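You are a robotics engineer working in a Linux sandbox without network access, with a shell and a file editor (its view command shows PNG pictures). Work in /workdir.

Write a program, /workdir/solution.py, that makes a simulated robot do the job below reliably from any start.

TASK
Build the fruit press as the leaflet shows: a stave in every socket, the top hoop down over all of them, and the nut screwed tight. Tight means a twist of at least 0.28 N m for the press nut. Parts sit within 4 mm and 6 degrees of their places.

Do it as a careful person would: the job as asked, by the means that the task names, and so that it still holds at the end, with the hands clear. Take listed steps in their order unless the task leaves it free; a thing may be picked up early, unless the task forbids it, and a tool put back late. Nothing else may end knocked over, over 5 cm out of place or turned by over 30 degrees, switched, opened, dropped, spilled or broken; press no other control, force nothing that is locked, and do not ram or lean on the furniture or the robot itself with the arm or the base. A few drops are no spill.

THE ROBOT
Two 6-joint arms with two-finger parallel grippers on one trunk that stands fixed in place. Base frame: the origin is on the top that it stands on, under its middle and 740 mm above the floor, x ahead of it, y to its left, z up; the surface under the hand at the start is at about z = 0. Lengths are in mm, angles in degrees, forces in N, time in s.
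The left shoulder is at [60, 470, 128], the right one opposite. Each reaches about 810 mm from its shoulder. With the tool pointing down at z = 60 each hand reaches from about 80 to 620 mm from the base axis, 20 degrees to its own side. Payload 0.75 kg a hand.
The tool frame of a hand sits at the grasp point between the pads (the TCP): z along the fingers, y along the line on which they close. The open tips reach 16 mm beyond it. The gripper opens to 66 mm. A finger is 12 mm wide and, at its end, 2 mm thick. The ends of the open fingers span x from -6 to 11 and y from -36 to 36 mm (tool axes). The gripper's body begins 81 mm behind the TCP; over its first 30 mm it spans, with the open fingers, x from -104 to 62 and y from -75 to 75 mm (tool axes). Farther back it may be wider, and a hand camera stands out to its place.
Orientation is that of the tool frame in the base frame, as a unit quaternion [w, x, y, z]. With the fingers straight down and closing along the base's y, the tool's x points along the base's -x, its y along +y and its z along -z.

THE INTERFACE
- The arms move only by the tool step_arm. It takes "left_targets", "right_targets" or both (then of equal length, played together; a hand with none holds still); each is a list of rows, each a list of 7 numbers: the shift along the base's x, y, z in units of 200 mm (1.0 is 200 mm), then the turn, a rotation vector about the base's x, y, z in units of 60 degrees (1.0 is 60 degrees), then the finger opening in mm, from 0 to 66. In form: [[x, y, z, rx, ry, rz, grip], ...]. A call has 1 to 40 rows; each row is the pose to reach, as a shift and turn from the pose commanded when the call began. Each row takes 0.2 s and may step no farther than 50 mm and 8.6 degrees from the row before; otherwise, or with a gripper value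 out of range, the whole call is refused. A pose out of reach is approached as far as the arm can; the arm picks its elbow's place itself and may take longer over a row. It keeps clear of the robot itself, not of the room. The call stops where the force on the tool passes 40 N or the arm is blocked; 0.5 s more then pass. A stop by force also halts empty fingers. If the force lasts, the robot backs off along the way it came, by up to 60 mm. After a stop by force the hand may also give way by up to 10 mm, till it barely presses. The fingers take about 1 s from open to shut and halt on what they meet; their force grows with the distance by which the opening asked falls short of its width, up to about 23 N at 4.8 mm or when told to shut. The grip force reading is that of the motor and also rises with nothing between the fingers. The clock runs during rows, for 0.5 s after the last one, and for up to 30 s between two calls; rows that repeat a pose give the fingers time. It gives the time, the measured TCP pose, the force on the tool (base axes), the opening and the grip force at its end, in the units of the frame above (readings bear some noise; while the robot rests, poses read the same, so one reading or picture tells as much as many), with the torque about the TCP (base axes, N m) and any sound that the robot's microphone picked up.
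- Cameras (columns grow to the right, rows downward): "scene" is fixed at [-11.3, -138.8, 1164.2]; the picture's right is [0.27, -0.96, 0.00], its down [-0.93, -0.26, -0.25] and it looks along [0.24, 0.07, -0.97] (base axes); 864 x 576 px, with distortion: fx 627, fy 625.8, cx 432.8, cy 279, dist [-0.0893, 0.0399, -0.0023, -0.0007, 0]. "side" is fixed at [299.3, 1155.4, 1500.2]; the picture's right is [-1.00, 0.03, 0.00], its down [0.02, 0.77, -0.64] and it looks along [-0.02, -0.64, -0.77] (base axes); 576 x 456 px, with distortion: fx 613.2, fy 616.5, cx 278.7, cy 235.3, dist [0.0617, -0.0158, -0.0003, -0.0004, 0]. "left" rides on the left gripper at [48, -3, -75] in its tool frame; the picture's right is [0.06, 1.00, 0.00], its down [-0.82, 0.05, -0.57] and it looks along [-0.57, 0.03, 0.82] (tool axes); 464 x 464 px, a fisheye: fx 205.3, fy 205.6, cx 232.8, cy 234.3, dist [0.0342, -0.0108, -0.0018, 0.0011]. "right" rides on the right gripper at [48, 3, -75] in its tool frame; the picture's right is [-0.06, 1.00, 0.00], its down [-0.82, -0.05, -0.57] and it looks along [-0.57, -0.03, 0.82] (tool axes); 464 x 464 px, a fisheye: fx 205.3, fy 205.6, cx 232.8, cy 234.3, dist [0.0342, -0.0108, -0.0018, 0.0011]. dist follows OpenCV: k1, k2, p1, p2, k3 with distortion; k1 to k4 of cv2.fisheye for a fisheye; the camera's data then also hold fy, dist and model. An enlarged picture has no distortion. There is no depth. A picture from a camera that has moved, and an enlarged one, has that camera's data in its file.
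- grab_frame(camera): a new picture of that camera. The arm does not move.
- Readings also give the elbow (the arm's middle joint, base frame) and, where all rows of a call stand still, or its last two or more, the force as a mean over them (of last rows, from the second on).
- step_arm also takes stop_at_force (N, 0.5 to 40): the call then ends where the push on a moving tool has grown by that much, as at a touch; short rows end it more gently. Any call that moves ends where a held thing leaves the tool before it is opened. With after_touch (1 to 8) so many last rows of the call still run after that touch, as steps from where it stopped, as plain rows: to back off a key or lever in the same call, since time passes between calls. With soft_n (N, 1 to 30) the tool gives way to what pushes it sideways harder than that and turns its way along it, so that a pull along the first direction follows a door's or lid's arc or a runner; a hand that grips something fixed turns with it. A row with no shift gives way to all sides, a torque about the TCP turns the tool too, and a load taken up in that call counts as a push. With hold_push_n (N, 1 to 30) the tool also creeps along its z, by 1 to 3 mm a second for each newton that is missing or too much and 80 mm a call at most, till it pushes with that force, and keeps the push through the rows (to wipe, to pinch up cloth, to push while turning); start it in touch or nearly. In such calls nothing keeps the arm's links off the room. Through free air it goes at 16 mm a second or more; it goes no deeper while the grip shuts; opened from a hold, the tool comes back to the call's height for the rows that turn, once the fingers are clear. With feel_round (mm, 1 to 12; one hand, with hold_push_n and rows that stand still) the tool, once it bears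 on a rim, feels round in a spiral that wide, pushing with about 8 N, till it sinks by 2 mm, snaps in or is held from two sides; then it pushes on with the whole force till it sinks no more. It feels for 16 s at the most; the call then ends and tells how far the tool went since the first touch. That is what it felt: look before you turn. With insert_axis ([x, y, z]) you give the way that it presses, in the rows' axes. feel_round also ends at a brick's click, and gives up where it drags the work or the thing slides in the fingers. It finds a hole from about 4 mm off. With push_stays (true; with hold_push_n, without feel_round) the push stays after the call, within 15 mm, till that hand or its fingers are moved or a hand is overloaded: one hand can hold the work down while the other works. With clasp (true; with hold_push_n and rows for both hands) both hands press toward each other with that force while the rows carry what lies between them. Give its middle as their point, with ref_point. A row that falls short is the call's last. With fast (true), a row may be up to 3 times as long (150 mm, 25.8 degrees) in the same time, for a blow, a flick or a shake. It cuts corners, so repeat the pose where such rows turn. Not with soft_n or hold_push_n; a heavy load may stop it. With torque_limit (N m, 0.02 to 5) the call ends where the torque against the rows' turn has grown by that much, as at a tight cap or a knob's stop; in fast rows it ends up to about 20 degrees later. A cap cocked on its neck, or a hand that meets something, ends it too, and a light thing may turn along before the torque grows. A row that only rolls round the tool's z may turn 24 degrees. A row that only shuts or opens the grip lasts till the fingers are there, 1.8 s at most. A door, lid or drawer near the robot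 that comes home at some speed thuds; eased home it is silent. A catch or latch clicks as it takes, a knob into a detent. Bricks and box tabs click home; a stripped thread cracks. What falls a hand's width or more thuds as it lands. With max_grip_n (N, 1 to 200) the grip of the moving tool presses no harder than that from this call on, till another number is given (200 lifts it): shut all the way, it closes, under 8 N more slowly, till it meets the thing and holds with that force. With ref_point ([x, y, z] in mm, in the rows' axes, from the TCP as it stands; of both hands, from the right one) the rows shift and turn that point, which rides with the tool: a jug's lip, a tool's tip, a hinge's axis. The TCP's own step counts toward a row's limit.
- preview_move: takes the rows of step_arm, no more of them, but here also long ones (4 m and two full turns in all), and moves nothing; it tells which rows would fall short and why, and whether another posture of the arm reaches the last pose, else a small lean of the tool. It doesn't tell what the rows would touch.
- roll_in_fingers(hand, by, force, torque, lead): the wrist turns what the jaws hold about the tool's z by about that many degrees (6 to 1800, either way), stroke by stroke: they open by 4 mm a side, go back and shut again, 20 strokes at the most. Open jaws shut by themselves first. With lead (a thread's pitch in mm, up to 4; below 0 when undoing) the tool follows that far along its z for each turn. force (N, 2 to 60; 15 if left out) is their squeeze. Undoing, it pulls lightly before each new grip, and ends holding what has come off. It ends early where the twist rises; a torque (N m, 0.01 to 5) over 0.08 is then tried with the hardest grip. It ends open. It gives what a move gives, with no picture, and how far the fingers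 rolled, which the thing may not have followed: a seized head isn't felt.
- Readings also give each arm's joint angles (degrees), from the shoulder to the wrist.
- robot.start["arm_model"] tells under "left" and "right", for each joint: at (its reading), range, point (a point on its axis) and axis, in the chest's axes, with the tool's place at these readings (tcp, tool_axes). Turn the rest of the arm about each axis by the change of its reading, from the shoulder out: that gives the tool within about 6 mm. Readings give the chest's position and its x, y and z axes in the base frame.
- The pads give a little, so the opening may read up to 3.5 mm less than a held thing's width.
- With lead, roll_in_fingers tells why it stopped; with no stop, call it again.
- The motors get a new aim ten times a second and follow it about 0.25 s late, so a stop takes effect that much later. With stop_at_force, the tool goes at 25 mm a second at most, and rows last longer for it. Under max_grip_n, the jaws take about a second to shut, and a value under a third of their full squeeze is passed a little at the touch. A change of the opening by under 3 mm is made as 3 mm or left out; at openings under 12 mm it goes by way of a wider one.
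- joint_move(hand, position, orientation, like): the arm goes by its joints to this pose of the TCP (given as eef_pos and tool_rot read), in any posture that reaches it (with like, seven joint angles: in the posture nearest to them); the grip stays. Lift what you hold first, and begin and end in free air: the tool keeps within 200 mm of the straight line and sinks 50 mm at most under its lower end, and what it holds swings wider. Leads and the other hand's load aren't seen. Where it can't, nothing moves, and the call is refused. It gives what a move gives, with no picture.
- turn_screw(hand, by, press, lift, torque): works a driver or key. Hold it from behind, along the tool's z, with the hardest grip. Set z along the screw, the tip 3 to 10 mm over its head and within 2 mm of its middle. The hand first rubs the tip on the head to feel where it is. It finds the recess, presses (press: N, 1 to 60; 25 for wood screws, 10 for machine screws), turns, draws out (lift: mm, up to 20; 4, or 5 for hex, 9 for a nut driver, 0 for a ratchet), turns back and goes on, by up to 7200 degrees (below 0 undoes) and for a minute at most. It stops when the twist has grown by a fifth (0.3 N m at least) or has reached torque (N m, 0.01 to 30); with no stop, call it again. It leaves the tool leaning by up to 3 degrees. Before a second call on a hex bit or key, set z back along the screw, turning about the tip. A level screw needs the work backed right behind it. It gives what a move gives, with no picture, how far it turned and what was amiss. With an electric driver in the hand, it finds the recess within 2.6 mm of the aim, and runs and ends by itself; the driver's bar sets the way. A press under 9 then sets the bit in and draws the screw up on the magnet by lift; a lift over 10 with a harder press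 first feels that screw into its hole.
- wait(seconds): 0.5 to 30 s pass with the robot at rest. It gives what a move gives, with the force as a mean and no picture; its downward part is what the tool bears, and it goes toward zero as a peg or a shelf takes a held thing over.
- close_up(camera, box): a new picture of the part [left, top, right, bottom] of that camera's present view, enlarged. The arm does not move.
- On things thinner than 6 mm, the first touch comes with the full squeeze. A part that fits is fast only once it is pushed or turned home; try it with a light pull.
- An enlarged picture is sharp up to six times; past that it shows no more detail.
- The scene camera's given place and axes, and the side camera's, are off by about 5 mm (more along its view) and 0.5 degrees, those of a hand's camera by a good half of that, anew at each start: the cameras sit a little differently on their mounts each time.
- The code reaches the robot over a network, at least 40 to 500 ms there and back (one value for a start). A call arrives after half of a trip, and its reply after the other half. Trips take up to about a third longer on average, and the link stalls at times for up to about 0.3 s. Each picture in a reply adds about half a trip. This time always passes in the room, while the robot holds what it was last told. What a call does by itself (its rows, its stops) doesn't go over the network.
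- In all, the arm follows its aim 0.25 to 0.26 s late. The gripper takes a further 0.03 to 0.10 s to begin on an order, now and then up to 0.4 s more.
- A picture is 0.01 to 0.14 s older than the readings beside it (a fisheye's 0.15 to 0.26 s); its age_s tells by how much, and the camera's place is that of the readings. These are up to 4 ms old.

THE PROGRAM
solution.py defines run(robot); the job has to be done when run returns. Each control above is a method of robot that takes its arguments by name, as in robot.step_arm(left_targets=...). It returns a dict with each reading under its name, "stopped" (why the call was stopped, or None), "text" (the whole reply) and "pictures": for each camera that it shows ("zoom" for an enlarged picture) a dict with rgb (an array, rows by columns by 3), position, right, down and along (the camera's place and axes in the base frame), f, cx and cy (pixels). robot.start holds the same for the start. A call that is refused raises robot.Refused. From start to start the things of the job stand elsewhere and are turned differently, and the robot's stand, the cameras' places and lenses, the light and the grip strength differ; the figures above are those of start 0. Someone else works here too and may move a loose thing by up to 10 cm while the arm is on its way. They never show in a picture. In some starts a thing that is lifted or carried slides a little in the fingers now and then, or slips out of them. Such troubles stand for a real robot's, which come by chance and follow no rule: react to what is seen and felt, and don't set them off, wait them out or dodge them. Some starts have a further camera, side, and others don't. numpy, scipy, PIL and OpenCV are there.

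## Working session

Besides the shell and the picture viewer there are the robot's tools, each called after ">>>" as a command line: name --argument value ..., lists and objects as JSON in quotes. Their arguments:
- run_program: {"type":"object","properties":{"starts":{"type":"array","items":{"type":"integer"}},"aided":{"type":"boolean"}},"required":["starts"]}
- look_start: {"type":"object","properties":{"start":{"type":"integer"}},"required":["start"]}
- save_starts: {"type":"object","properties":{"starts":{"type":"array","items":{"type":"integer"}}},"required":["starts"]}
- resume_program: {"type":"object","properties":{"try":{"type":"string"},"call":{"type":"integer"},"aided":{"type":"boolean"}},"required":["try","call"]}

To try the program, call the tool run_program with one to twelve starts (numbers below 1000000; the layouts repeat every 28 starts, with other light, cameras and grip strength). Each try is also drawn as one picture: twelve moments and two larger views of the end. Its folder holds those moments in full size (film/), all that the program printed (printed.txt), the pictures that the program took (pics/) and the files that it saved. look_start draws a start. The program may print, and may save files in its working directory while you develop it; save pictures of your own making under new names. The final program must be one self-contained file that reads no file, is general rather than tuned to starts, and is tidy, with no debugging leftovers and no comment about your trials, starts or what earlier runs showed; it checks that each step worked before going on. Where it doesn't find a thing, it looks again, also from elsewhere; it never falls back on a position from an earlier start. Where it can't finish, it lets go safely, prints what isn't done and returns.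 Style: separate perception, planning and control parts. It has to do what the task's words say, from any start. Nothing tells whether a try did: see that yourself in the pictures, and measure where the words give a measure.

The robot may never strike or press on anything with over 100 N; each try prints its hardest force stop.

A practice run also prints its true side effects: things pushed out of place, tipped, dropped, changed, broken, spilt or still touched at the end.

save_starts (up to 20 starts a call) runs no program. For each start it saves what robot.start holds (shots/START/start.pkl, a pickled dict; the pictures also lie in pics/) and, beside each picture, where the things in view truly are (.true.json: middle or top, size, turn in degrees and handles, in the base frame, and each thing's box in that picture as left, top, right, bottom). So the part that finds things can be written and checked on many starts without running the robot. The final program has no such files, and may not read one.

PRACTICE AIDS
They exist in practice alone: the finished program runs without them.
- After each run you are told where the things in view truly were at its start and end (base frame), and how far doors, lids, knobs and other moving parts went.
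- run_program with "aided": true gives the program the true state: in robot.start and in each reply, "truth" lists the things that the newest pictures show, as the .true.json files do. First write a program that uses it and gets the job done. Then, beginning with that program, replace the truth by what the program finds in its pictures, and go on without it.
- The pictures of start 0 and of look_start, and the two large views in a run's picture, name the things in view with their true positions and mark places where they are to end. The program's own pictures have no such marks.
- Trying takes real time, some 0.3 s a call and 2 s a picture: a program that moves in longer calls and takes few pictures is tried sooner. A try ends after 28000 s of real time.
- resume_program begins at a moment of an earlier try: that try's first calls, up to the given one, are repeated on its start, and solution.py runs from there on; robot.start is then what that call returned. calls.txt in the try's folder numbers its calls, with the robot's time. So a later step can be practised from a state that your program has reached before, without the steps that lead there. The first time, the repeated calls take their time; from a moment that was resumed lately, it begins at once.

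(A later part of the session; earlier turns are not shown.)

```bash
cd /workdir && cat src/60_control.py src/65_rig.py
```

```text
# =============================================================================
# Control: one arm
# =============================================================================

class Arm:
    """One arm: its readings, its commanded posture and the play between the two.

    Friction lets each joint rest anywhere in a band round its command.  The
    band's middle and half width are tracked, and every move commands a joint
    beyond its goal by just that much.
    """

    STILL = np.array([0.02, 0.03, 0.03, 0.04, 0.04, 0.1])
    SCATTER = np.array([0.08, 0.15, 0.22, 0.1, 0.1, 0.15])

    def __init__(self, robot, hand):
        self.robot, self.hand = robot, hand
        start = robot.start
        self.linkage = Linkage(np.add(start["arm_model"][hand]["point"][1], start["chest position"]))
        self.read(start)
        self.fisheye = View(start["pictures"][hand])
        self.given_mount = inverse(self.reading) @ self.fisheye.camera
        self.calibration = Calibration(self.linkage, self.given_mount)
        self.command, self.opening, self.in_step = self.linkage.joints(self.reading), 66.0, False
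        self.play = np.zeros((6, 2))
        self.doubt = np.tile(np.diag([0.2, 0.12]) ** 2, (6, 1, 1))
        self.stopped = None
        self.load = self.grasp = self.in_hand = None

    def read(self, reply):
        w, x, y, z = reply[self.hand + "_tool_rot"]
        self.reading = pose(reply[self.hand + "_eef_pos"], Rotation.from_quat([x, y, z, w]).as_matrix())
        q = np.array(reply[self.hand + "_joint angles"], float)[[0, 1, 3, 4, 5, 6]]
        q *= [-1, 1, 1, -1, 1, -1] if self.hand == "left" else 1
        weights = np.r_[[1 / 0.06] * 3, [1 / 0.08] * 3]
        misfit = step_between(self.linkage.tool(q), self.reading, self.reading[:3, 3])
        rows = np.r_[self.linkage.jacobian(q) * weights[:, None], np.eye(6) / 0.04]
        self.q = q + np.linalg.lstsq(rows, np.r_[misfit * weights, np.zeros(6)], rcond=None)[0]
        self.width = reply[self.hand + "_grip_width"]
        self.twist = abs(np.dot(reply[self.hand + "_ft_torque"], self.reading[:3, 2]))
        self.reply = reply

    @property
    def tool(self):
        return self.calibration.tool(self.q)

    @property
    def load_pose(self):
        return self.tool @ self.in_hand

    @property
    def burden(self):
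        """What it holds, as a list of (shape, pose) pairs."""
        return [(self.load.kind.shape, self.load_pose)] if self.load else []

    def tool_for(self, T, z):
        """The tool pose that has the load over the pose T at the height z."""
        return shifted(T, UP * (z - T[2, 3])) @ inverse(self.in_hand)

    def outlook(self, T):
        """The view, for planning, that the hand's camera would have with the tool at T."""
        self.fisheye.camera = T @ self.calibration.mount()
        self.fisheye.screens = [(finger_shape(self.width), T)] + ([(self.load.kind.shape, T @ self.in_hand)] if self.load else [])
        return self.fisheye

    def look(self, points=None):
        """A picture of the hand's camera, enlarged on the points if there are any."""
        if points is None:
            view = camera_view(self.robot, self.hand)
        else:
            view = View(self.robot.close_up(camera=self.hand, box=self.outlook(self.tool).box_round(points))["pictures"]["zoom"])
        misfit = step_between(self.linkage.tool(self.q), view.camera @ inverse(self.given_mount), self.linkage.tool(self.q)[:3, 3])
        self.q = self.q + np.linalg.solve(self.linkage.jacobian(self.q), misfit)
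        view.camera = self.tool @ self.calibration.mount()
        view.screens = [(finger_shape(self.width), self.tool)]
        return view

    def band(self, q):
        """Middle and half width of the range in which reading minus command comes to rest."""
        load = loads(q)
        middle = np.array([0, 0, 0.25, 0, 0.1, 0]) + np.array([0, 2.07, 0, 0.6, 0.36, 0]) * load
        half = np.array([0.14, 0.46 + 1.13 * abs(load[1]), 0.4, 0.12, 0.23, 0.24])
        return middle + self.play[:, 0], np.maximum(half + self.play[:, 1], 0.3 * half)

    def send(self, commands, **options):
        """Plays joint commands as rows, with more put in where they are too far apart."""
        rows = [q for a, b in zip([self.command, *commands], commands) for q in self.linkage.rows_between(a, b)]
        self.stopped = None
        while rows and not self.stopped:
            origin = self.linkage.tool(self.command)
            steps = [step_between(origin, self.linkage.tool(q), origin[:3, 3]) for q in rows[:40]]
            targets = [[*map(float, step[3:] / 200), *map(float, step[:3] / 60), float(self.opening)] for step in steps]
            try:
                reply = self.robot.step_arm(**{self.hand + "_targets": targets}, **options)
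            except self.robot.Refused as refusal:
                raise Setback(f"a move was refused: {refusal}") from refusal
            self.read(reply)
            self.command, rows = rows[len(steps) - 1], rows[40:]
            self.stopped = reply["stopped"] or ("out of reach" if "out of reach" in reply["text"] else None)
        if self.stopped:
            self.command, self.in_step = self.q - self.band(self.q)[0], False
        return not self.stopped

    def follow(self, path, free=True, rest=1):
        """Moves through postures.  In free air the outcome corrects the friction bands, and a stop is a setback."""
        commands, command, last, way = [], self.command, self.q, np.zeros(6)
        for q in path:
            moves = np.abs(q - last) > self.STILL
            way, last = np.where(moves, np.sign(q - last), way), np.where(moves, q, last)
            middle, half = self.band(last)
            if not commands and len(path) > 1:
                commands.append(np.where(moves, self.q - middle + 0.7 * way * half, command))
            command = np.where(way != 0, last - middle + way * half, command)
            commands.append(command.clip(JOINT_LOW + [2, 2, 12, 2, 2, 2], JOINT_HIGH - 2))
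        before = self.q
        if not self.send(commands + commands[-1:] * rest) and free:
            raise Setback(f"the {self.hand} arm was stopped: {self.stopped}")
        if free:
            self.learn(way, min(np.abs(self.q - before).max(), 40))

    def learn(self, way, travel):
        self.doubt += np.diag([0.02 + 0.002 * travel, 0.005 + 0.001 * travel]) ** 2
        middle, half = self.band(self.q)
        for j in np.flatnonzero(way):
            sight = np.array([1.0, -way[j]])
            gain = self.doubt[j] @ sight / (sight @ self.doubt[j] @ sight + (0.8 * self.SCATTER[j]) ** 2)
            self.play[j] += gain * (self.q[j] - self.command[j] - middle[j] + way[j] * half[j])
            self.doubt[j] -= np.outer(gain, sight @ self.doubt[j])

    def fall_in_step(self):
        """Makes the commanded posture known again, by a joint move on the spot."""
        T = self.linkage.tool(self.command)
        x, y, z, w = Rotation.from_matrix(T[:3, :3]).as_quat()
        with contextlib.suppress(self.robot.Refused):
            self.read(self.robot.joint_move(hand=self.hand, position=[float(v) for v in T[:3, 3]],
                                            orientation=[float(v) for v in (w, x, y, z)],
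                                            like=self.reply[self.hand + "_joint angles"]))
            self.in_step = True

    def slide(self, T, pace=6.0, **options):
        """Moves the tool along a straight line, pace mm a row."""
        start = self.tool
        step = step_between(start, T, start[:3, 3])
        count = int(max(norm(step[3:]) / pace, norm(step[:3]) / 4)) + 1
        path = [self.calibration.joints(blend(start, T, (i + 1) / count)) for i in range(count)]
        if any(q is None for q in path):
            raise Setback("a pose is out of reach")
        self.follow(path, **options)

    def trim(self, T, point, side, height=2.0, angle=1.0, along=UP):
        """Brings a point of the tool within side, height (taken along a direction) and angle of its place.

        Every joint that is moved lands a little off, so only those move that are worth it.
        """
        weights = np.eye(6) / angle
        weights[3:, 3:] = np.eye(3) / side + np.outer(along, along) * (1 / height - 1 / side)
        for _ in range(5):
            pivot = carry(self.tool, point)
            miss = weights @ step_between(self.tool, T, pivot)
            if norm(miss) < 1:
                return
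            slopes = weights @ self.linkage.jacobian(self.q, carry(self.linkage.tool(self.q), point))
            choices = []
            for used in list(itertools.product((0, 1), repeat=6))[1:]:
                part = slopes * used
                change = np.linalg.solve(part.T @ part + 0.01 * np.eye(6), part.T @ miss)
                left = np.sum((miss - part @ change) ** 2)
                choices.append((left + 0.35 * np.sum((part * self.SCATTER) ** 2), tuple(change)))
            self.follow([self.q + min(choices)[1]])

    def grip(self, opening):
        """Sets the fingers' opening with the arm at ease, pushing on nothing."""
        self.doubt[1:3, 0, 0] += 0.15 ** 2
        self.opening = opening
        self.send([self.q - self.band(self.q)[0]] * 2)

    def roll(self, angle, **options):
        """Rolls the tool on by an angle, gently; False if it was stopped."""
        shares = np.linspace(0, 1, int(abs(angle) / 6) + 2)[1:]
        return self.send([self.command + np.eye(6)[5] * angle * share for share in [*shares, 1]], **options)
# =============================================================================
# Control: getting about and looking
# =============================================================================

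PARKED = np.array([0.0, -55.0, 120.0, 0.0, 110.0, 0.0])
TABLE = (-60, 760), (-720, 720)
LOOKOUTS = [np.array([x, y * side, 90.0]) for x, y in ((170, 110), (420, 120), (220, 320), (420, 380), (260, 520))
            for side in (1, -1)]


class Rig:
    """Both arms with their cameras.  One arm works at a time, while the other is folded away."""

    def __init__(self, robot):
        self.robot = robot
        self.arms = [Arm(robot, "left"), Arm(robot, "right")]
        self.world = World(self.arms)
        self.scene_error = None

    def nearest(self, point):
        return min(self.arms, key=lambda arm: norm(point - arm.linkage.shoulder))

    def go(self, arm, q):
        """Goes to a posture by a free way."""
        points, point, other = hand_skin(arm.width), PAD, self.world.other(arm)
        if arm.load:
            points, point = np.r_[points, carry(arm.in_hand, part_skin(arm.load.kind))], arm.in_hand[:3, 3]
        obstacles = self.world.obstacles() + arm_solids(other, other.q, other.width) + other.burden
        arm.follow(route(arm, q, points, point, obstacles), rest=2)
        if not arm.in_step:
            arm.fall_in_step()

    def park(self, arm):
        if np.abs(arm.q - PARKED).max() > 5:
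            self.go(arm, PARKED)

    def travel(self, arm, q):
        self.park(self.world.other(arm))
        self.go(arm, q)

    def hover(self, arm, T, point):
        """Travels to a tool pose, leaning back about a point of the tool if the reach asks for it."""
        self.travel(arm, leaning(arm, T, carry(T, point))[0])

    def see_fingers(self, arm):
        """Measures where the camera sits against the fingertips."""
        arm.grip(44)
        view = arm.look(carry(arm.tool, [(3, -30, 16), (3, 30, 16), (15, -40, -15), (15, 40, -15)]))
        view.screens = []
        fit = measure(view, finger_shape(arm.width), arm.tool, (0.4, 0.4, 0.4, 3, 3, 3), pivot=carry(arm.tool, (0, 0, 16)))
        if fit.support > SEEN:
            arm.calibration.seat = inverse(fit.pose) @ view.camera
        arm.grip(66)

    def see_press(self, arm):
        """Takes the arm's bearings from the press, if it is seen."""
        press, view = self.world.press, arm.look()
        shape, others = self.world.outline(press)
        pivot, spread = carry(press.pose, (0, 0, 60)), np.array([0.4, 0.4, 0.4, 2.2, 2.2, 2.2])
        if arm.calibration.is_made:
            fit = measure(view, shape, press.pose, spread, others + arm.burden, pivot)
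            if fit.support < SURE:
                wide = measure(view, shape, press.pose, 3 * spread, others + arm.burden, pivot)
                fit = wide if wide.support > fit.support + 0.07 else fit
        else:
            fit = seek_press(view, press.pose, others)
        if fit.support > SEEN:
            arm.calibration.add_sighting(arm.q, press.pose @ inverse(fit.pose) @ view.camera, fit.information, pivot)
        return fit.support > SEEN

    def calibrate(self, arm):
        """Looks at the press from four postures, unless that has been done."""
        if arm.calibration.is_made:
            return
        self.see_fingers(arm)
        for tilt, roll, side in ((15, 0, 0), (20, 80, 12), (35, -10, 0), (15, -80, -12), (25, 40, -8), (5, -40, 8), (0, 0, 0)):
            self.travel(arm, overlook(arm, carry(self.world.press.pose, (0, 0, 50)), tilt, roll, side))
            if self.see_press(arm) and arm.calibration.is_made:
                return
        raise Setback(f"the {arm.hand} hand's camera does not see the press")

    def see(self, arm, shape, starts, spread, others=(), pivot=None):
        """The pose of a shape near one of the starts, or None.  In doubt it looks again, three times as widely."""
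        best = Fit(None)
        for spread in (np.array(spread), 3 * np.array(spread)):
            view = arm.look(carry(starts[0], shape.frame(2 * spread[3])))
            for start in starts:
                best = max(best, measure(view, shape, start, spread, others, pivot), key=lambda fit: fit.support)
                if best.support > SURE:
                    return best.pose
        return best.pose if best.support > SEEN else None

    def see_load(self, arm):
        """Measures how the part sits in the fingers."""
        kind = arm.load.kind
        T = self.see(arm, kind.shape, [arm.load_pose], kind.spread(arm.load_pose, 3, 2, 1.5, 1.5), pivot=carry(arm.tool, PAD))
        if T is None:
            raise Setback(f"the {kind.name} is not seen in the hand")
        arm.in_hand = inverse(arm.tool) @ T

    def locate(self, arm, thing, lean, side, height=3.0):
        """Measures a thing's pose anew.  One that is not seen is lost, unless it is on the spindle."""
        shape, others = self.world.outline(thing)
        spread = thing.kind.spread(thing.pose, lean, max(1.5, side / 2), side, height)
        T = self.see(arm, shape, [thing.pose], spread, others + arm.burden)
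        if T is None:
            if not (thing.seat and thing.seat.on_spindle):
                self.world.lose(thing)
            raise Setback(f"the {thing.kind.name} is not seen where it should be")
        self.world.place(thing, T)

    def scene(self):
        """The scene camera's view with both arms folded away."""
        for arm in self.arms:
            self.park(arm)
        view = camera_view(self.robot, "scene")
        if self.scene_error is None:
            self.scene_error = misplacement(view, [arm.linkage.shoulder for arm in self.arms])
        view.camera = self.scene_error @ view.camera
        return view

    def view_from(self, arm, q, point):
        """The view of a hand's camera in a posture, lined up with the press or rack that is near the point."""
        self.travel(arm, q)
        arm.grip(66)
        view = arm.look()
        bases = [thing for thing in self.world.known() if thing.kind in (PRESS, EMPTY_RACK)]
        for base in sorted(bases, key=lambda base: norm(base.pose[:3, 3] - point))[:1]:
            shape, others = self.world.outline(base)
            fit = measure(view, shape, base.pose, (0.7, 0.7, 1, 4, 4, 3), others, base.kind.middle(base.pose))
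            if fit.support > SEEN and norm(base.pose[:3, 3] - point) < 250:
                view.camera = base.pose @ inverse(fit.pose) @ view.camera
        return view

    def glance(self, point):
        """The view of the nearer hand's camera over a point."""
        arm = self.nearest(point)
        if self.world.press.pose is not None:
            self.calibrate(arm)
        return self.view_from(arm, overlook(arm, point * (1, 1, 0) + UP * 90), point)


class Finder(Rig):
    """Keeps track of where the things are."""

    def lookouts(self, near):
        """Views of the table with the area that each covers: the scene camera's, then the hands', the nearest first."""
        yield self.scene(), TABLE
        for point in sorted(LOOKOUTS, key=lambda point: norm(point - near)):
            with contextlib.suppress(Setback):
                yield self.glance(point), [(max(low, value - 270), min(high, value + 270)) for value, (low, high) in zip(point, TABLE)]

    def spot(self, thing, view, area):
        """Looks in one view for a thing that stands on the table."""
        world, kind = self.world, thing.kind
        for start in candidates(view, kind, area, functools.partial(world.has_room, kind)):
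            T = confirm(view, kind, start, world.standing())
            if T is not None and world.has_room(kind, flat(T)):
                return world.place(thing, flat(T))

    def screened(self, view):
        """The view without the robot and the leaflet, whose outlines and drawings could pass for parts."""
        arms = [arm for arm in self.arms if norm(arm.tool[:3, 3] - view.eye) > 150]
        view.screens += self.world.fixed + [solid for arm in arms for solid in arm_solids(arm, arm.q, arm.width)]
        view.screens += [(LEAFLET.shape, thing.pose) for thing in self.world.known() if thing.kind is LEAFLET]
        return view

    def haunts(self, thing):
        """Views in which to look for a part that may have fallen, each with a place and some poses that are worth a try."""
        world, kind, place = self.world, thing.kind, thing.kind.middle(thing.last_pose)
        seats = [seat.pose for seat in world.vacant(kind) if norm((seat.pose - thing.last_pose)[:2, 3]) < 30]
        yield self.scene(), place, seats[:2] + [thing.last_pose]
        for T in candidates(self.screened(self.scene()), kind, TABLE, functools.partial(world.has_room, kind))[:2]:
            if norm((T[:3, 3] - place)[:2]) > 0.7 * RUMMAGE_REACH:
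                yield self.scene(), T[:3, 3], [T]
        with contextlib.suppress(Setback):
            yield self.glance(place), place, seats[:2]
        for point in sorted(LOOKOUTS, key=lambda point: norm(point - place)):
            yield self.scene(), point, []
            with contextlib.suppress(Setback):
                yield self.glance(point), point, []

    def second_look(self, kind, pairs, eye):
        """Looks from close by at a part for which a view from the eye gave (score, pose) pairs.  Gives the best such pair."""
        def best(pairs):
            return max((pair for pair in pairs if self.world.could_lie(kind, pair[1])), key=lambda pair: pair[0], default=(0, None))

        poses = distinct(kind, [T for score, T in pairs if score > pairs[0][0] - 0.25], 4)
        middle, known = kind.middle(poses[0]), self.world.standing()
        view = self.screened(self.view_from(*best_overlook(self.world, kind, poses[0]), middle))
        starts = [shifted(T, unit(middle - eye) * depth) for T in poses for depth in (0, 14, -14, 28, -28)]
        found = best(scored(view.closer(carry(poses[0], kind.shape.frame(30))), kind, starts, 5, known))
        return found if found[0] > SURE else best([found, *itertools.chain(*suspects(view, kind, middle, known))])

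    def trace(self, thing):
        """Looks for a part that may lie any way up, first round its last place.  The longer it takes, the less proof is asked."""
        score, T = 0, None
        for count, (view, centre, starts) in enumerate(self.haunts(thing)):
            for pairs in suspects(self.screened(view), thing.kind, centre, self.world.standing(), starts)[:3]:
                if score <= SURE:
                    with contextlib.suppress(Setback):
                        score, T = max((score, T), self.second_look(thing.kind, pairs, view.eye), key=lambda pair: pair[0])
            if score > max(SEEN, SURE - 0.05 * count):
                return self.world.place_fallen(thing, T)

    def find(self, things):
        """Looks for things from one lookout after another till all are found."""
        for thing in things:
            if thing.handled:
                self.trace(thing)
        standing = [thing for thing in things if not thing.handled]
        places = [thing.last_pose[:3, 3] for thing in standing if thing.last_pose is not None]
        for view, area in self.lookouts(places[0] if places else np.zeros(3)) if standing else ():
            for thing in standing:
                if thing.pose is None:
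                    self.spot(thing, view, area)
            if all(thing.pose is not None for thing in standing):
                return
        for thing in standing:
            if thing.pose is None and thing.last_pose is not None and thing.kind in GRASPS:
                self.trace(thing)

    def review(self):
        """Checks that the racks and the loose parts are still where they were, and looks for the parts that aren't."""
        world, view = self.world, self.scene()
        for rack in [thing for thing in world.known() if thing.kind is EMPTY_RACK]:
            T = confirm(view, EMPTY_RACK, rack.pose, world.standing(rack), 5)
            world.place(rack, rack.pose if T is None else flat(T))
        parts = [thing for thing in world.known() if thing.kind in GRASPS and not thing.seat]
        gone = [part for part in parts if confirm(view, part.kind, part.pose, world.standing(part)) is None]
        for part in gone:
            world.lose(part)
        self.find(gone)
```

```bash
cd /workdir && cat src/70_job.py; cat dev/hooks.py dev/e_x.py dev/go.sh dev/brief.sh dev/sum.sh dev/st.py
```

```text
# =============================================================================
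# Control: taking and leaving parts
# =============================================================================

class Handler(Finder):
    """Carries out moves, and checks each part of them."""

    def close_in(self, arm, thing, G):
        """Brings the tool from 50 mm off to the pose G in a thing's frame, measuring the thing on the way."""
        planned = thing.pose @ G
        self.locate(arm, thing, 3 if thing.is_astray else 1.5 if thing.handled else 0.5, 2.5 if thing.seat else 8)
        if differs(planned, thing.pose @ G, 12, 18):
            raise Setback(f"the {thing.kind.name} has moved")
        arm.slide(shifted(thing.pose @ G, way_off(planned) * 22), 14, rest=0)
        arm.slide(shifted(thing.pose @ G, way_off(planned) * 2), 7)
        self.locate(arm, thing, 1 if thing.is_astray else 0.5, 1.5, 1.5)
        if differs(arm.tool, thing.pose @ G, 8, 10):
            raise Setback(f"the fingers did not get to the {thing.kind.name}")
        arm.trim(thing.pose @ G, PAD, 1.4, 1.5, 2)

    def approach(self, arm, thing, G, opening):
        """Brings the tool down to the pose G in a thing's frame."""
        self.hover(arm, shifted(thing.pose @ G, way_off(thing.pose @ G) * 50), PAD)
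        arm.grip(opening)
        if thing.seat and thing.seat.base.kind is EMPTY_RACK:
            planned = thing.pose
            self.locate(arm, thing.seat.base, 0.5, 8)
            if differs(planned, thing.pose, 10, 16):
                raise Setback("the rack has moved")
        self.close_in(arm, thing, G)

    def shove(self, shove):
        arm = shove.arm
        self.approach(arm, shove.thing, shove.G, 0)
        self.world.lose(shove.thing)
        arm.slide(shifted(arm.tool, shove.shift), 4, free=False)
        arm.slide(shifted(arm.tool, UP * 15 - unit(shove.shift) * 8), free=False)
        arm.slide(shifted(arm.tool, UP * 35))

    @staticmethod
    def is_holding(arm):
        return max(arm.grasp.width - 4.5, 0.5) < arm.width < arm.grasp.width + 3.5

    def grab(self, arm, thing, grasp, turn_over):
        """Shuts the fingers on a part, and takes it for the arm's load."""
        arm.grasp, arm.in_hand = grasp, inverse(arm.tool) @ thing.pose @ turn_over
        arm.in_hand[1, 3] -= carry(arm.in_hand, carry(grasp.tool, PAD))[1]
        arm.grip(0)
        thing.handled = True
        if not self.is_holding(arm):
            arm.grip(grasp.gape)
            raise Setback(f"the {thing.kind.name} was missed")
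        self.world.lose(thing)
        arm.load = thing

    def take(self, move):
        arm, thing, is_loose = move.arm, move.thing, not move.thing.seat
        turn_over = inverse(thing.pose) @ move.take.pose
        self.approach(arm, thing, turn_over @ move.grasp.tool, move.grasp.gape)
        self.grab(arm, thing, move.grasp, turn_over)
        if is_loose and (shift := way_out(self.world, arm)).any():
            arm.slide(shifted(arm.tool, shift + UP * 4), 5, free=False)
        arm.slide(shifted(arm.tool, UP * 32), 6)
        self.see_load(arm)

    def pass_on(self, giver):
        """Passes the load to the other hand, which takes it from its top."""
        thing, taker = giver.load, self.world.other(giver)
        cost, q, grasp, stance = meeting(self.world, giver, thing.kind, inverse(giver.in_hand), giver.width)
        if cost == np.inf:
            raise Setback(f"the hands cannot meet at the {thing.kind.name}")
        turn_over = inverse(giver.calibration.tool(q) @ giver.in_hand) @ stance.pose
        taker.grip(grasp.gape)
        self.travel(giver, q)
        self.see_load(giver)
        T = giver.load_pose @ turn_over @ grasp.tool
        self.go(taker, leaning(taker, shifted(T, way_off(T) * 50), T[:3, 3])[0])
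        try:
            thing.pose = giver.load_pose
            self.close_in(taker, thing, turn_over @ grasp.tool)
            self.grab(taker, thing, grasp, turn_over)
            giver.load = None
            giver.grip(giver.grasp.release)
            giver.slide(shifted(giver.tool, -20 * giver.tool[:3, 2]), 5, free=False)
        finally:
            thing.pose = None
            for arm in (giver, taker):
                arm.slide(shifted(arm.tool, -40 * arm.tool[:3, 2]), 8, free=False)
        self.see_load(taker)

    def stance_as_held(self, arm, seat, T):
        """The stance for leaving the load at the pose T of a seat, as it now sits in the fingers."""
        stance = leaving(arm, seat, inverse(arm.in_hand), arm.grasp.release, self.world.obstacles(), [T])
        if stance.cost == np.inf:
            raise Setback(f"the {seat.kind.name} has slid in the fingers")
        return stance

    @staticmethod
    def peck(arm, seat, T):
        """Lines the load up just over its entry and lowers it by the shoulder alone, which keeps it in line."""
        entry, point = T[2, 3] + seat.depth, arm.in_hand[:3, 3]
        q = arm.calibration.joints(arm.tool_for(T, entry))
        if q is None:
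            raise Setback("a pose is out of reach")
        way = arm.linkage.jacobian(q, carry(arm.linkage.tool(q), point))[3:, 1]
        down = np.eye(6)[1] / -way[2]
        ready = arm.calibration.tool(q - 6.5 * down)
        arm.slide(ready, free=False)
        arm.trim(ready, point, 0.4 if seat.on_spindle else 0.7, 3, 1.2, unit(way))
        depth = arm.load_pose[2, 3] - max(entry - 11, T[2, 3])
        arm.follow([arm.q + down * depth * share for share in (0.25, 0.5, 0.75, 1)], free=False)
        return seat.depth < 8 or arm.load_pose[2, 3] < entry - 5

    def insert(self, arm, seat, stance):
        """Gets the load past the seat's entry, trying round the place where that is seen.  Gives the stance as it is then."""
        turn_over = inverse(seat.pose) @ stance.pose
        entry = seat.pose[2, 3] + seat.depth
        for ring in np.array([1, -1, 1.6]) * (1.3 if seat.on_spindle else 2.0):
            if seat.on_spindle:
                above = vantage(self.world, arm, arm.tool_for(seat.pose @ turn_over, entry + 26))
            else:
                above = arm.tool_for(seat.pose @ turn_over, entry + (30 if seat.kind is STAVE else 20))
            self.hover(arm, above, arm.in_hand[:3, 3])
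            self.see_load(arm)
            if seat.base is not self.world.press:
                self.locate(arm, seat.base, 0.5, 4)
            elif not self.see_press(arm):
                raise Setback("the press is not seen")
            stance = Stance(stance.cost, seat.pose @ turn_over, stance.drop)
            arm.slide(arm.tool_for(stance.pose, entry + (24 if seat.kind is STAVE else 16)), 15)
            for offset in [np.zeros(3), *circle(ring, 0, 3)]:
                if differs(arm.grasp.tool, inverse(arm.in_hand), 4, 4):
                    stance = self.stance_as_held(arm, seat, stance.pose)
                if self.peck(arm, seat, shifted(stance.pose, offset)):
                    return stance
                arm.slide(shifted(arm.tool, UP * 10), free=False)
                self.see_load(arm)
        raise Setback(f"the {seat.kind.name} does not go in")

    def release(self, arm, T, seat=None):
        """Opens the fingers, takes the part to be at the pose T and lifts the hand off it."""
        thing, arm.load = arm.load, None
        thing.pose, thing.seat = T, seat
        arm.grip(arm.grasp.release)
        arm.slide(shifted(arm.tool, way_off(arm.tool) * 24), 6)

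    def leave(self, arm, seat, stance):
        """Leaves the load at a seat and sees how it sits."""
        thing = arm.load
        if seat.base:
            stance = self.insert(arm, seat, stance)
        else:
            self.hover(arm, arm.tool_for(stance.pose, stance.pose[2, 3] + 25), arm.in_hand[:3, 3])
        height = stance.pose[2, 3] + (stance.drop or (-1.5 if seat.base else -3))
        arm.slide(arm.tool_for(stance.pose, height), 8, free=False)
        if not self.is_holding(arm):
            raise Setback(f"the {thing.kind.name} has slipped out of the fingers")
        if seat.base and arm.load_pose[2, 3] > height + 12:
            raise Setback(f"the {thing.kind.name} sticks on its way down")
        self.release(arm, stance.pose, seat if seat.base else None)
        self.locate(arm, thing, 1.5, 1.5 if seat.base else 4, 5)

    def put_down(self, arm):
        """Frees the hand of its load: in a rack if it can, else on the table, else where it is."""
        thing, world = arm.load, self.world
        arm.grip(0)
        thing.last_pose, place = arm.load_pose, arm.load_pose[:3, 3]
        seats = [seat for seat in world.vacant(STAVE) if thing.kind is STAVE and seat.base is not world.press]
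        seats = sorted(seats, key=lambda seat: norm(seat.pose[:3, 3] - place))[:4]
        for R in (*thing.kind.rests, arm.load_pose[:3, :3]):
            seats += table_seats(world, thing, R, [arm])[::2]
        for seat in seats:
            if not arm.load or not self.is_holding(arm):
                break
            stance = leaving(arm, seat, inverse(arm.in_hand), arm.grasp.release, world.obstacles())
            if stance.cost < np.inf:
                with contextlib.suppress(Setback):
                    self.leave(arm, seat, stance)
        if arm.load:
            thing.last_pose, arm.load = arm.load_pose, None
            arm.grip(arm.grasp.release)

    def free_hands(self):
        for arm in self.arms:
            if arm.load:
                self.put_down(arm)


# =============================================================================
# Control: the job
# =============================================================================

TIGHT = 0.7


class Builder(Handler):
    """Works through the leaflet's steps."""

    def __init__(self, robot):
        super().__init__(robot)
        self.doubts, self.is_tight = [], False

    def inspect(self, seat):
        """Looks from above at a part that is at a seat, to see whether it sits properly."""
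        thing, arm = self.world.occupant(seat), self.nearest(seat.pose[:3, 3])
        self.travel(arm, overlook(arm, seat.pose[:3, 3] * (1, 1, 0) + UP * 45, 10))
        arm.grip(66)
        self.see_press(arm)
        self.locate(arm, thing, 1.5, 2, 5)
        thing.fitted = seat.misfit(thing.pose) < 1

    def advance(self, seat):
        """Takes the next step toward filling a seat."""
        world = self.world
        self.find(world.missing(seat.kind, *((RACK, EMPTY_RACK) if seat.kind is STAVE else ())))
        if world.occupant(seat):
            self.inspect(seat)
            if world.filled(seat):
                return
        move = next_move(world, seat)
        if isinstance(move, Shove):
            return self.shove(move)
        try:
            self.take(move)
            if isinstance(move, Swap):
                self.pass_on(move.arm)
                return self.free_hands()
            self.leave(move.arm, move.seat, move.leave)
        except Setback:
            if move.arm.load or move.thing.pose is not None:
                world.mishaps[move.arm, move.grasp] += 1
            raise
        move.thing.fitted = move.seat is seat and seat.misfit(move.thing.pose) < 1

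    def persist(self, action, is_done, tries):
        """Repeats an action till it has done its work.  After a setback it frees the hands and looks the table over."""
        while tries > 0:
            tries -= 1
            try:
                action()
            except Setback as setback:
                print(f"Setback: {setback}")
                tries -= 4 * isinstance(setback, Impasse)
                self.free_hands()
                with contextlib.suppress(Setback):
                    self.review()
            if is_done():
                return True
        return False

    def fill(self, seat):
        """Fills a seat.  A part that is in but won't sit quite properly is left so, and noted."""
        if not self.persist(lambda: self.advance(seat), lambda: self.world.filled(seat), 14):
            thing = self.world.occupant(seat)
            if not thing or not seat.holds(thing.pose):
                raise Setback(f"the {seat.kind.name} could not be fitted")
            thing.fitted = True
            self.doubts.append(f"a {seat.kind.name} does not seem to sit properly")

    def see_nut(self, arm, nut):
        starts = [nut.pose @ upright(0, 0, 0, yaw) for yaw in (0, 25, -25, 50, -50, 75, -75)]
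        T = self.see(arm, NUT.shape, starts, (2, 2, 6, 2, 2, 2), [(PRESS.shape, self.world.press.pose)])
        if T is None:
            raise Setback("the press nut is not seen on the spindle")
        nut.pose = flat(T, T[2, 3])

    def stroke(self, arm, nut):
        """Turns the nut by half a turn, with the open fingers against its wings.  True if it resists."""
        across = heading(arm.calibration.tool(spanner(arm, nut.pose, 42))[:3, 1])
        roll = wrap(across - yaw_of(nut.pose) - 35, 180) - 35
        arm.follow([spanner(arm, nut.pose, 42, roll)])
        arm.follow([spanner(arm, nut.pose, height, roll) for height in (34, 26, 19, 13)])
        resists = False
        if not arm.roll(110 - arm.q[5], torque_limit=0.15):
            for _ in range(16):
                resists = arm.twist > TIGHT
                if resists or not arm.roll(2.0):
                    break
        nut.pose = upright(*nut.pose[:3, 3], heading(arm.tool[:3, 1]) - 32)
        arm.roll(arm.q[5] - arm.command[5] - 12)
        arm.follow([spanner(arm, nut.pose, height, arm.q[5]) for height in (19, 26, 34, 42)])
        return resists

    def tighten(self):
        """Screws the nut down till its twist rises, and sees that it has come down on the washer."""
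        nut = self.world.occupant(self.world.steps[-1][0])
        arm = self.nearest(nut.pose[:3, 3])
        self.travel(arm, spanner(arm, nut.pose, 42))
        arm.grip(42)
        self.see_press(arm)
        self.see_nut(arm, nut)
        for _ in range(20):
            resists = self.stroke(arm, nut)
            self.see_nut(arm, nut)
            if resists:
                self.is_tight = nut.pose[2, 3] < NUT_SEAT + 5
                return

    def survey(self):
        self.find(self.world.missing(*STOCK))
        if self.world.press.pose is None:
            raise Setback("the press is not to be seen")
        for arm in self.arms:
            self.calibrate(arm)

    def build(self):
        if not self.persist(self.survey, lambda: all(arm.calibration.is_made for arm in self.arms), 3):
            raise Setback("the arms could not take their bearings")
        for step in self.world.steps:
            while seats := [seat for seat in step if not self.world.filled(seat)]:
                self.fill(hardest(self.world, seats))
        self.persist(self.tighten, lambda: self.is_tight, 4)

    def withdraw(self):
        """Leaves both hands empty and clear of the work."""
        self.free_hands()
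        for arm in self.arms * 2:
            with contextlib.suppress(Setback):
                self.park(arm)

    def undone(self):
        vacant = [f"a {seat.kind.name} is not fitted" for step in self.world.steps for seat in step if not self.world.filled(seat)]
        return vacant + self.doubts + ([] if self.is_tight else ["the press nut is not tight"])


def run(robot):
    builder = Builder(robot)
    try:
        builder.build()
    except Setback as setback:
        print(f"Stopped: {setback}")
    finally:
        builder.withdraw()
    print("\n".join(f"Not done: {item}" for item in builder.undone()) or "The press is built and its nut is tight.")
import pickle, time, traceback, copy, io
np.set_printoptions(precision=1,suppress=True,linewidth=200)
LOG=[]; OUT=open('log.txt','w'); STATE=dict(calls=0,clock=0,b=None,quiet=0); MOVES=[]
def note(*a): print(*a,file=OUT,flush=True)
_G=globals()
_NAMES={id(k.shape):n for n,k in list(_G.items()) if isinstance(k,Kind) and n!='FEET'}; _NAMES[id(RIMS)]='RIMS'
def keep(name,view,**k):
    if not hasattr(view,'raw'): view.raw=cv2.imencode('.png',view.image.astype(np.uint8),[cv2.IMWRITE_PNG_COMPRESSION,1])[1]
    LOG.append(dict(name=name,png=view.raw,camera=view.camera.copy(),focal=view.focal,centre=view.centre,lens=view.lens,distortion=view.distortion,call=STATE['calls'],**k))
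_measure=measure
def measure(view,shape,start,spread,others=(),pivot=None,**k):
    f=_measure(view,shape,start,spread,others,pivot,**k)
    if not STATE['quiet']:
        n=_NAMES.get(id(shape),'other'); px=visible_edges(view,shape,f.pose,others)[1]
        keep(n,view,pose=f.pose,start=start,spread=spread,px=px,support=f.support,pivot=pivot,others=[(_NAMES[id(s)],T) for s,T in others if id(s) in _NAMES],screens=[T for s,T in view.screens],width=STATE.get('width'))
        note('    #%d %s %.2f n%d'%(len(LOG)-1,n,f.support,f.count),step_between(start,f.pose,start[:3,3] if pivot is None else pivot))
    return f
_candidates=candidates
def candidates(view,kind,*a,**k):
    STATE['quiet']+=1; t=time.process_time()
    try: r=_candidates(view,kind,*a,**k)
    finally: STATE['quiet']-=1
    keep('search '+kind.name,view); note('   #%d candidates %s'%(len(LOG)-1,kind.name),[tuple(np.r_[T[:2,3],yaw_of(T)].round().astype(int).tolist()) for T in r],'%.1fs'%(time.process_time()-t)); return r
_suspects=suspects
def _kn(known): return [(_NAMES[id(s)],T) for s,T in known if id(s) in _NAMES]
_scored=scored
def scored(view,kind,poses,depth,known):
    STATE['quiet']+=1
    try: r=_scored(view,kind,poses,depth,known)
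    finally: STATE['quiet']-=1
    keep('scored '+kind.name,view,pose=r[0][1],support=r[0][0],px=visible_edges(view,kind.shape,r[0][1],known)[1],poses=poses,known=_kn(known),table=view.table)
    note('    #%d scored'%(len(LOG)-1),[(round(s,2),kind.middle(T).round().astype(int).tolist(),round(lean_of(T))) for s,T in r[:3]]); return r
_rummage=rummage
def rummage(view,kind,centre,known):
    r=_rummage(view,kind,centre,known); keep('rummage '+kind.name,view,px=visible_edges(view,kind.shape,r[0])[1],centre_=centre,known=_kn(known),table=view.table); return r
def suspects(view,kind,centre,known,starts=()):
    t=time.process_time(); n=len(LOG); r=_suspects(view,kind,centre,known,starts)
    note('   #%d suspects %s at %s'%(n,kind.name,centre),[(round(float(p[0][0]),2),kind.middle(p[0][1]).round().astype(int).tolist(),round(lean_of(p[0][1]))) for p in r],'%.1fs'%(time.process_time()-t)); return r
_second=Finder.second_look
def second_look(self,kind,pairs,eye):
    s,T=_second(self,kind,pairs,eye); note('   #%d SECOND %s %.2f'%(len(LOG)-1,kind.name,s),'' if T is None else 'at %s lean %.0f'%(kind.middle(T),lean_of(T))); return s,T
Finder.second_look=second_look
class Spy:
    def __init__(s,r): s.r=r; s.start=r.start; s.Refused=r.Refused
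    def __getattr__(s,n):
        def f(**k):
            STATE['calls']+=1; r=getattr(s.r,n)(**k); STATE['clock']=r.get('clock') or STATE['clock']
            if r.get('stopped') or 'sound' in r.get('text','') or 'out of reach' in r.get('text',''): note('    !',n,r.get('stopped'),'|',r['text'].split('chest axes')[-1][40:400].replace('\n',' '),r.get('sound'))
            return r
        return f
def where(arm):
    w=STATE['b'].world; T=arm.load_pose if arm.load else arm.tool; P=np.eye(4) if w.press.pose is None else w.press.pose
    return '%s %s lean %.1f w%.1f c%d t%.0f'%(arm.hand[0],carry(inverse(P),T[:3,3]),lean_of(T if arm.load else T@pose((0,0,0),FINGERS_DOWN)),arm.width,STATE['calls'],STATE['clock'])
def spy(cls,name):
    g=getattr(cls,name); static=isinstance(cls.__dict__[name],staticmethod)
    def f(*a,**k):
        c=STATE['calls']; arm=next(x for x in a if isinstance(x,Arm))
        if name=='look': STATE['width']=arm.width; return g(*a,**k)
        r=g(*a,**k); extra=''
        if name in('trim','slide'): extra=step_between(arm.tool,a[1],carry(arm.tool,a[2] if name=='trim' else PAD))
        if name=='stroke': extra='twist %.2f'%STATE.pop('twist',0)
        if name=='see_load': extra=step_between(arm.grasp.tool,inverse(arm.in_hand),carry(arm.grasp.tool,PAD))
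        if name=='see_nut': extra=np.r_[a[2].pose[:3,3],yaw_of(a[2].pose)]
        note('  %s%s %s +%d'%(name,'' if r is None else '=%s'%r,where(arm),STATE['calls']-c),extra); return r
    setattr(cls,name,staticmethod(f) if static else f)
for _n in('trim','slide','grip','look'): spy(Arm,_n)
spy(Rig,'go'); spy(Rig,'see_load'); spy(Handler,'peck'); spy(Builder,'stroke'); spy(Builder,'see_nut')
_roll=Arm.roll
def roll(self,*a,**k):
    r=_roll(self,*a,**k); STATE['twist']=max(STATE.get('twist',0),self.twist); return r
Arm.roll=roll
_follow=Arm.follow
def follow(self,path,*a,**k):
    q,u=self.q.copy(),self.command.copy(); r=_follow(self,path,*a,**k); MOVES.append((self.hand,len(path),k.get('free',True),q,u,path[-1],self.q.copy(),self.command.copy(),self.play.copy(),STATE['clock'])); return r
Arm.follow=follow
_next=next_move
def next_move(world,seat):
    t=time.process_time(); m=_next(world,seat)
    if isinstance(m,Shove): note('SHOVE %s %s cost %.1f from %s by %s (%.1fs)'%(seat.kind.name,m.arm.hand,m.cost,m.thing.pose[:3,3],m.shift,time.process_time()-t)); return m
    if isinstance(m,Swap): note('SWAP %s %s pinch %d cost %.1f (%.1fs)'%(seat.kind.name,m.arm.hand,PINCHES[seat.kind].index(m.grasp),m.cost,time.process_time()-t)); return m
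    note('MOVE %s %s grasp %d cost %.1f drop %g %s from %s to %s (%.1fs)'%(seat.kind.name,m.arm.hand,(GRASPS[seat.kind]+[None]*(100-len(GRASPS[seat.kind]))+PINCHES[seat.kind]).index(m.grasp),m.cost,m.leave.drop,'' if m.seat is seat else 'RELAY',m.thing.pose[:3,3],carry(inverse(world.press.pose),m.seat.pose[:3,3]),time.process_time()-t)); return m
_misfit=Seat.misfit
def misfit(self,T):
    r=_misfit(self,T); note('  MISFIT %s %.2f'%(self.kind.name,r),step_between(np.eye(4),inverse(self.pose)@T,np.zeros(3))); return r
Seat.misfit=misfit
_place=World.place
def place(self,thing,T):
    if thing.pose is None: note('  FOUND %s %s yaw %.0f lean %.0f'%(thing.kind.name,T[:3,3],yaw_of(T),lean_of(T)))
    return _place(self,thing,T)
World.place=place
def _setback(self,*a):
    Exception.__init__(self,*a); st=[f.name for f in traceback.extract_stack()[:-1] if f.name not in('f','<lambda>')]
    if 'column' not in st and not ('best_overlook' in st and 'leaning' in st): note('SETBACK',*a,'c%d'%STATE['calls'],'/'.join(st[-5:]))
Setback.__init__=_setback
def _registry():
    r={n:k for n,k in _G.items() if isinstance(k,(Kind,type)) and getattr(k,'__module__',None)==Kind.__module__}
    r.update({'%s/%d'%(k.name,i):g for k,gs in GRASPS.items() for i,g in enumerate(gs+PINCHES[k])}); return r
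def dump(obj,path,robot):
    ids={id(v):n for n,v in _registry().items()}; ids[id(robot)]='robot'
    class P(pickle.Pickler):
        def persistent_id(s,o): return ids.get(id(o))
    with open(path,'wb') as f: P(f).dump(obj)
def checkpoint(b):
    note('CHECKPOINT call %d'%STATE['calls']); dump((b,STATE['calls']),'state_%d.pkl'%STATE['calls'],b.robot)
def restore(robot,path):
    reg=_registry(); reg['robot']=robot
    class U(pickle.Unpickler):
        def persistent_load(s,n): return reg[n]
    b,STATE['calls']=U(open(path,'rb')).load(); STATE['b']=b; return b
def _slim(self):
    d=dict(self.__dict__); d['image']=np.zeros((2,2,3),np.float32); d['fields']={}; d['zoom']=None; d.pop('raw',None); return d
View.__getstate__=_slim
def _slim_arm(self):
    d=dict(self.__dict__); d['reply']={k:v for k,v in d['reply'].items() if k!='pictures'}; return d
Arm.__getstate__=_slim_arm
def _checked(name):
    g=getattr(Builder,name)
    def f(self,*a):
        try: checkpoint(self)
        except Exception as e: note('no checkpoint',repr(e))
        return g(self,*a)
    setattr(Builder,name,f)
_checked('advance'); _checked('tighten')
_init=Builder.__init__
def init(self,robot): STATE['b']=self; _init(self,robot)
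Builder.__init__=init
_run=run
def run(robot):
    robot=Spy(robot)
    try: _G.get('experiment',_run)(robot)
    except Exception: traceback.print_exc(file=OUT); print(traceback.format_exc(limit=-3))
    finally:
        note('END calls %d clock %.0f cpu %.0f'%(STATE['calls'],STATE['clock'],time.process_time())); pickle.dump(LOG,open('log.pkl','wb')); pickle.dump(MOVES,open('moves.pkl','wb'))
class Enough(Exception): pass
CFG=dict(restore=None,fills=99,p=0,seed=0,per=1,kinds=None,share=(0.1,0.95))
_fill=Builder.fill
def fill(self,seat):
    if CFG['fills']<=0: raise Enough()
    _fill(self,seat); CFG['fills']-=1
Builder.fill=fill
_follow2=Arm.follow
def follow(self,path,*a,**k):
    if self.load and len(path)>12 and CFG['p'] and getattr(self.load,'drops',0)<CFG['per'] and (not CFG['kinds'] or self.load.kind.name in CFG['kinds']):
        rng=np.random.default_rng(CFG['seed']*100000+STATE['calls'])
        if rng.random()<CFG['p']:
            n=max(2,int(len(path)*rng.uniform(*CFG['share']))); self.load.drops=getattr(self.load,'drops',0)+1
            _follow2(self,path[:n],free=False,rest=0); self.opening=min(66,self.width+8); note('INJECT drop',self.load.kind.name,where(self),self.load_pose[:3,3])
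            _follow2(self,path[n:n+3] or path[-1:],free=False,rest=0); raise Setback('injected drop')
    return _follow2(self,path,*a,**k)
Arm.follow=follow
def resumed(robot):
    b=restore(robot,'/workdir/runs/'+CFG['restore']) if CFG['restore'] else Builder(robot)
    if 'prepare' in _G: prepare(b)
    try: b.build()
    except Setback as s: print('Stopped',s)
    except Enough: pass
    b.withdraw(); print(b.undone())
experiment=resumed
CFG.update(p=1,seed=1,restore='019_start22/state_572.pkl')
#!/bin/bash
echo "CFG.update($1)" > /workdir/dev/e_x.py; [ -n "$2" ] && echo -e "$2" >> /workdir/dev/e_x.py
cd /workdir && python3 dev/build.py dev/hooks.py dev/e_x.py && echo built
#!/bin/bash
grep -v '^  slide\|^  grip\|^  trim\|^  go \|^    #\|see_load\|^  stroke\|see_nut' /workdir/runs/$(printf %03d $1)_start${2:-*}/log.txt | tr -s ' ' | cut -c1-190
#!/bin/bash
for d in "$@"; do for r in /workdir/runs/$(printf %03d $d)_*; do echo "== $r"; grep -n 'SETBACK\|SHOVE\|RELAY\|END\|Error\|    !' $r/log.txt | grep -v 'torque' | cut -c1-200; 
awk '/^MOVE/{if(l)print l; l=NR":"$0; sub(/ from.*to /," ",l); sub(/\([0-9.]*s\)/,"",l); n=0} /peck=False/{l=l" x"} /peck=True/{l=l" ok"} /MISFIT/{s=$0; sub(/.*[a-z] /,"",s); l=l" | "s} END{print l}' $r/log.txt | tr -s ' ' | cut -c1-170; done; done
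import sys,os,pickle,time; sys.path.insert(0,'/workdir/dev')
import lib; from lib import *
np.set_printoptions(precision=1,suppress=True,linewidth=200)
def state(path):
    G=vars(lib); reg={n:k for n,k in G.items() if isinstance(k,(Kind,type))}; reg['robot']=None
    reg.update({'%s/%d'%(k.name,i):g for k,gs in GRASPS.items() for i,g in enumerate(gs+PINCHES[k])})
    class U(pickle.Unpickler):
        def persistent_load(s,n): return reg[n]
    return U(open('/workdir/runs/'+path,'rb')).load()[0]
def gname(k,g): return (GRASPS[k]+[None]*(100-len(GRASPS[k]))+PINCHES[k]).index(g)
```

```bash
cd /workdir && cat dev/ed.py dev/tfall.py && cp -r src dev/src_run020
```

```text
def sub(p,*pairs):
    p='/workdir/'+p; s=open(p).read()
    for a,b in pairs:
        assert s.count(a)==1,(p,a,s.count(a))
        s=s.replace(a,b)
    open(p,'w').write(s)
def cut(p,a,b,new):
    p='/workdir/'+p; s=open(p).read(); i=s.index(a); j=s.index(b,i) if b else len(s); open(p,'w').write(s[:i]+new+s[j:])
from tplan import *
def name(k,g): return tilt(g) if g in GRASPS[k] else 'p%d'%PINCHES[k].index(g)
def do(w,seat):
    line=''
    for k in range(5):
        t=time.time()
        try: m=next_move(w,seat)
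        except Setback as e: return line+' FAIL(%.0fs)'%(time.time()-t)
        if isinstance(m,Shove): line+=' SHOVE %s %s:%.0f'%(m.arm.hand[0],m.shift.round(),m.cost); m.thing.pose=shifted(m.thing.pose,m.shift-12*unit(m.shift)); continue
        if isinstance(m,Swap):
            c,q,g,st=meeting(w,m.arm,seat.kind,m.grasp.tool,m.grasp.width); o=w.other(m.arm)
            return line+' SWAP %s%s:%.0f meet %.1f %s %s %s (%.0fs)'%(m.arm.hand[0],name(seat.kind,m.grasp),m.cost,c,tilt(g),q.round(),o.calibration.joints(st.pose@g.tool).round(),time.time()-t)
        line+=' %s%s:%.0f'%(m.arm.hand[0].upper(),name(seat.kind,m.grasp),m.cost)+('' if m.seat.base else '>T%.0f'%lean_of(m.leave.pose))+'(%.0fs)'%(time.time()-t); m.thing.pose=seat.kind.righted(m.leave.pose); m.thing.seat=m.seat if m.seat.base else None
        if m.seat is seat: return line
    return line+' LOOP'
rng=np.random.default_rng(int(sys.argv[1]))
for k,R in [(STRAINER,UPSIDE_DOWN),(PLATE,UPSIDE_DOWN),(TOP_HOOP,UPSIDE_DOWN),(NUT,UPSIDE_DOWN),(BLOCK,ON_ITS_SIDES[0]),(BLOCK,ON_ITS_SIDES[1]),(STAVE,ON_ITS_SIDES[0]),(STAVE,ON_ITS_SIDES[0]),(STAVE,ON_ITS_SIDES[1]),(STAVE,ON_ITS_SIDES[1])]:
    s=int(rng.integers(28)); w=mkworld(s); th=next(t for t in w.things if t.kind is k); th.seat=None
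    for _ in range(1000):
        Q=about_z(rng.uniform(0,360))@R; p=np.r_[rng.uniform(100,520),rng.uniform(-400,400),0]; mid=Q@k.shape.bounds[0]
        T=pose(p+np.r_[-mid[:2],-(part_skin(k)@Q[2]).min()],Q)
        if clearance(carry(T,part_skin(k)),w.obstacles(th))>2: break
    th.pose=T; th.handled=True
    print(s,k.name,p[:2].round(),'lean %.0f'%lean_of(T),do(w,next(x for x in w.seats if x.kind is k)),flush=True)
```

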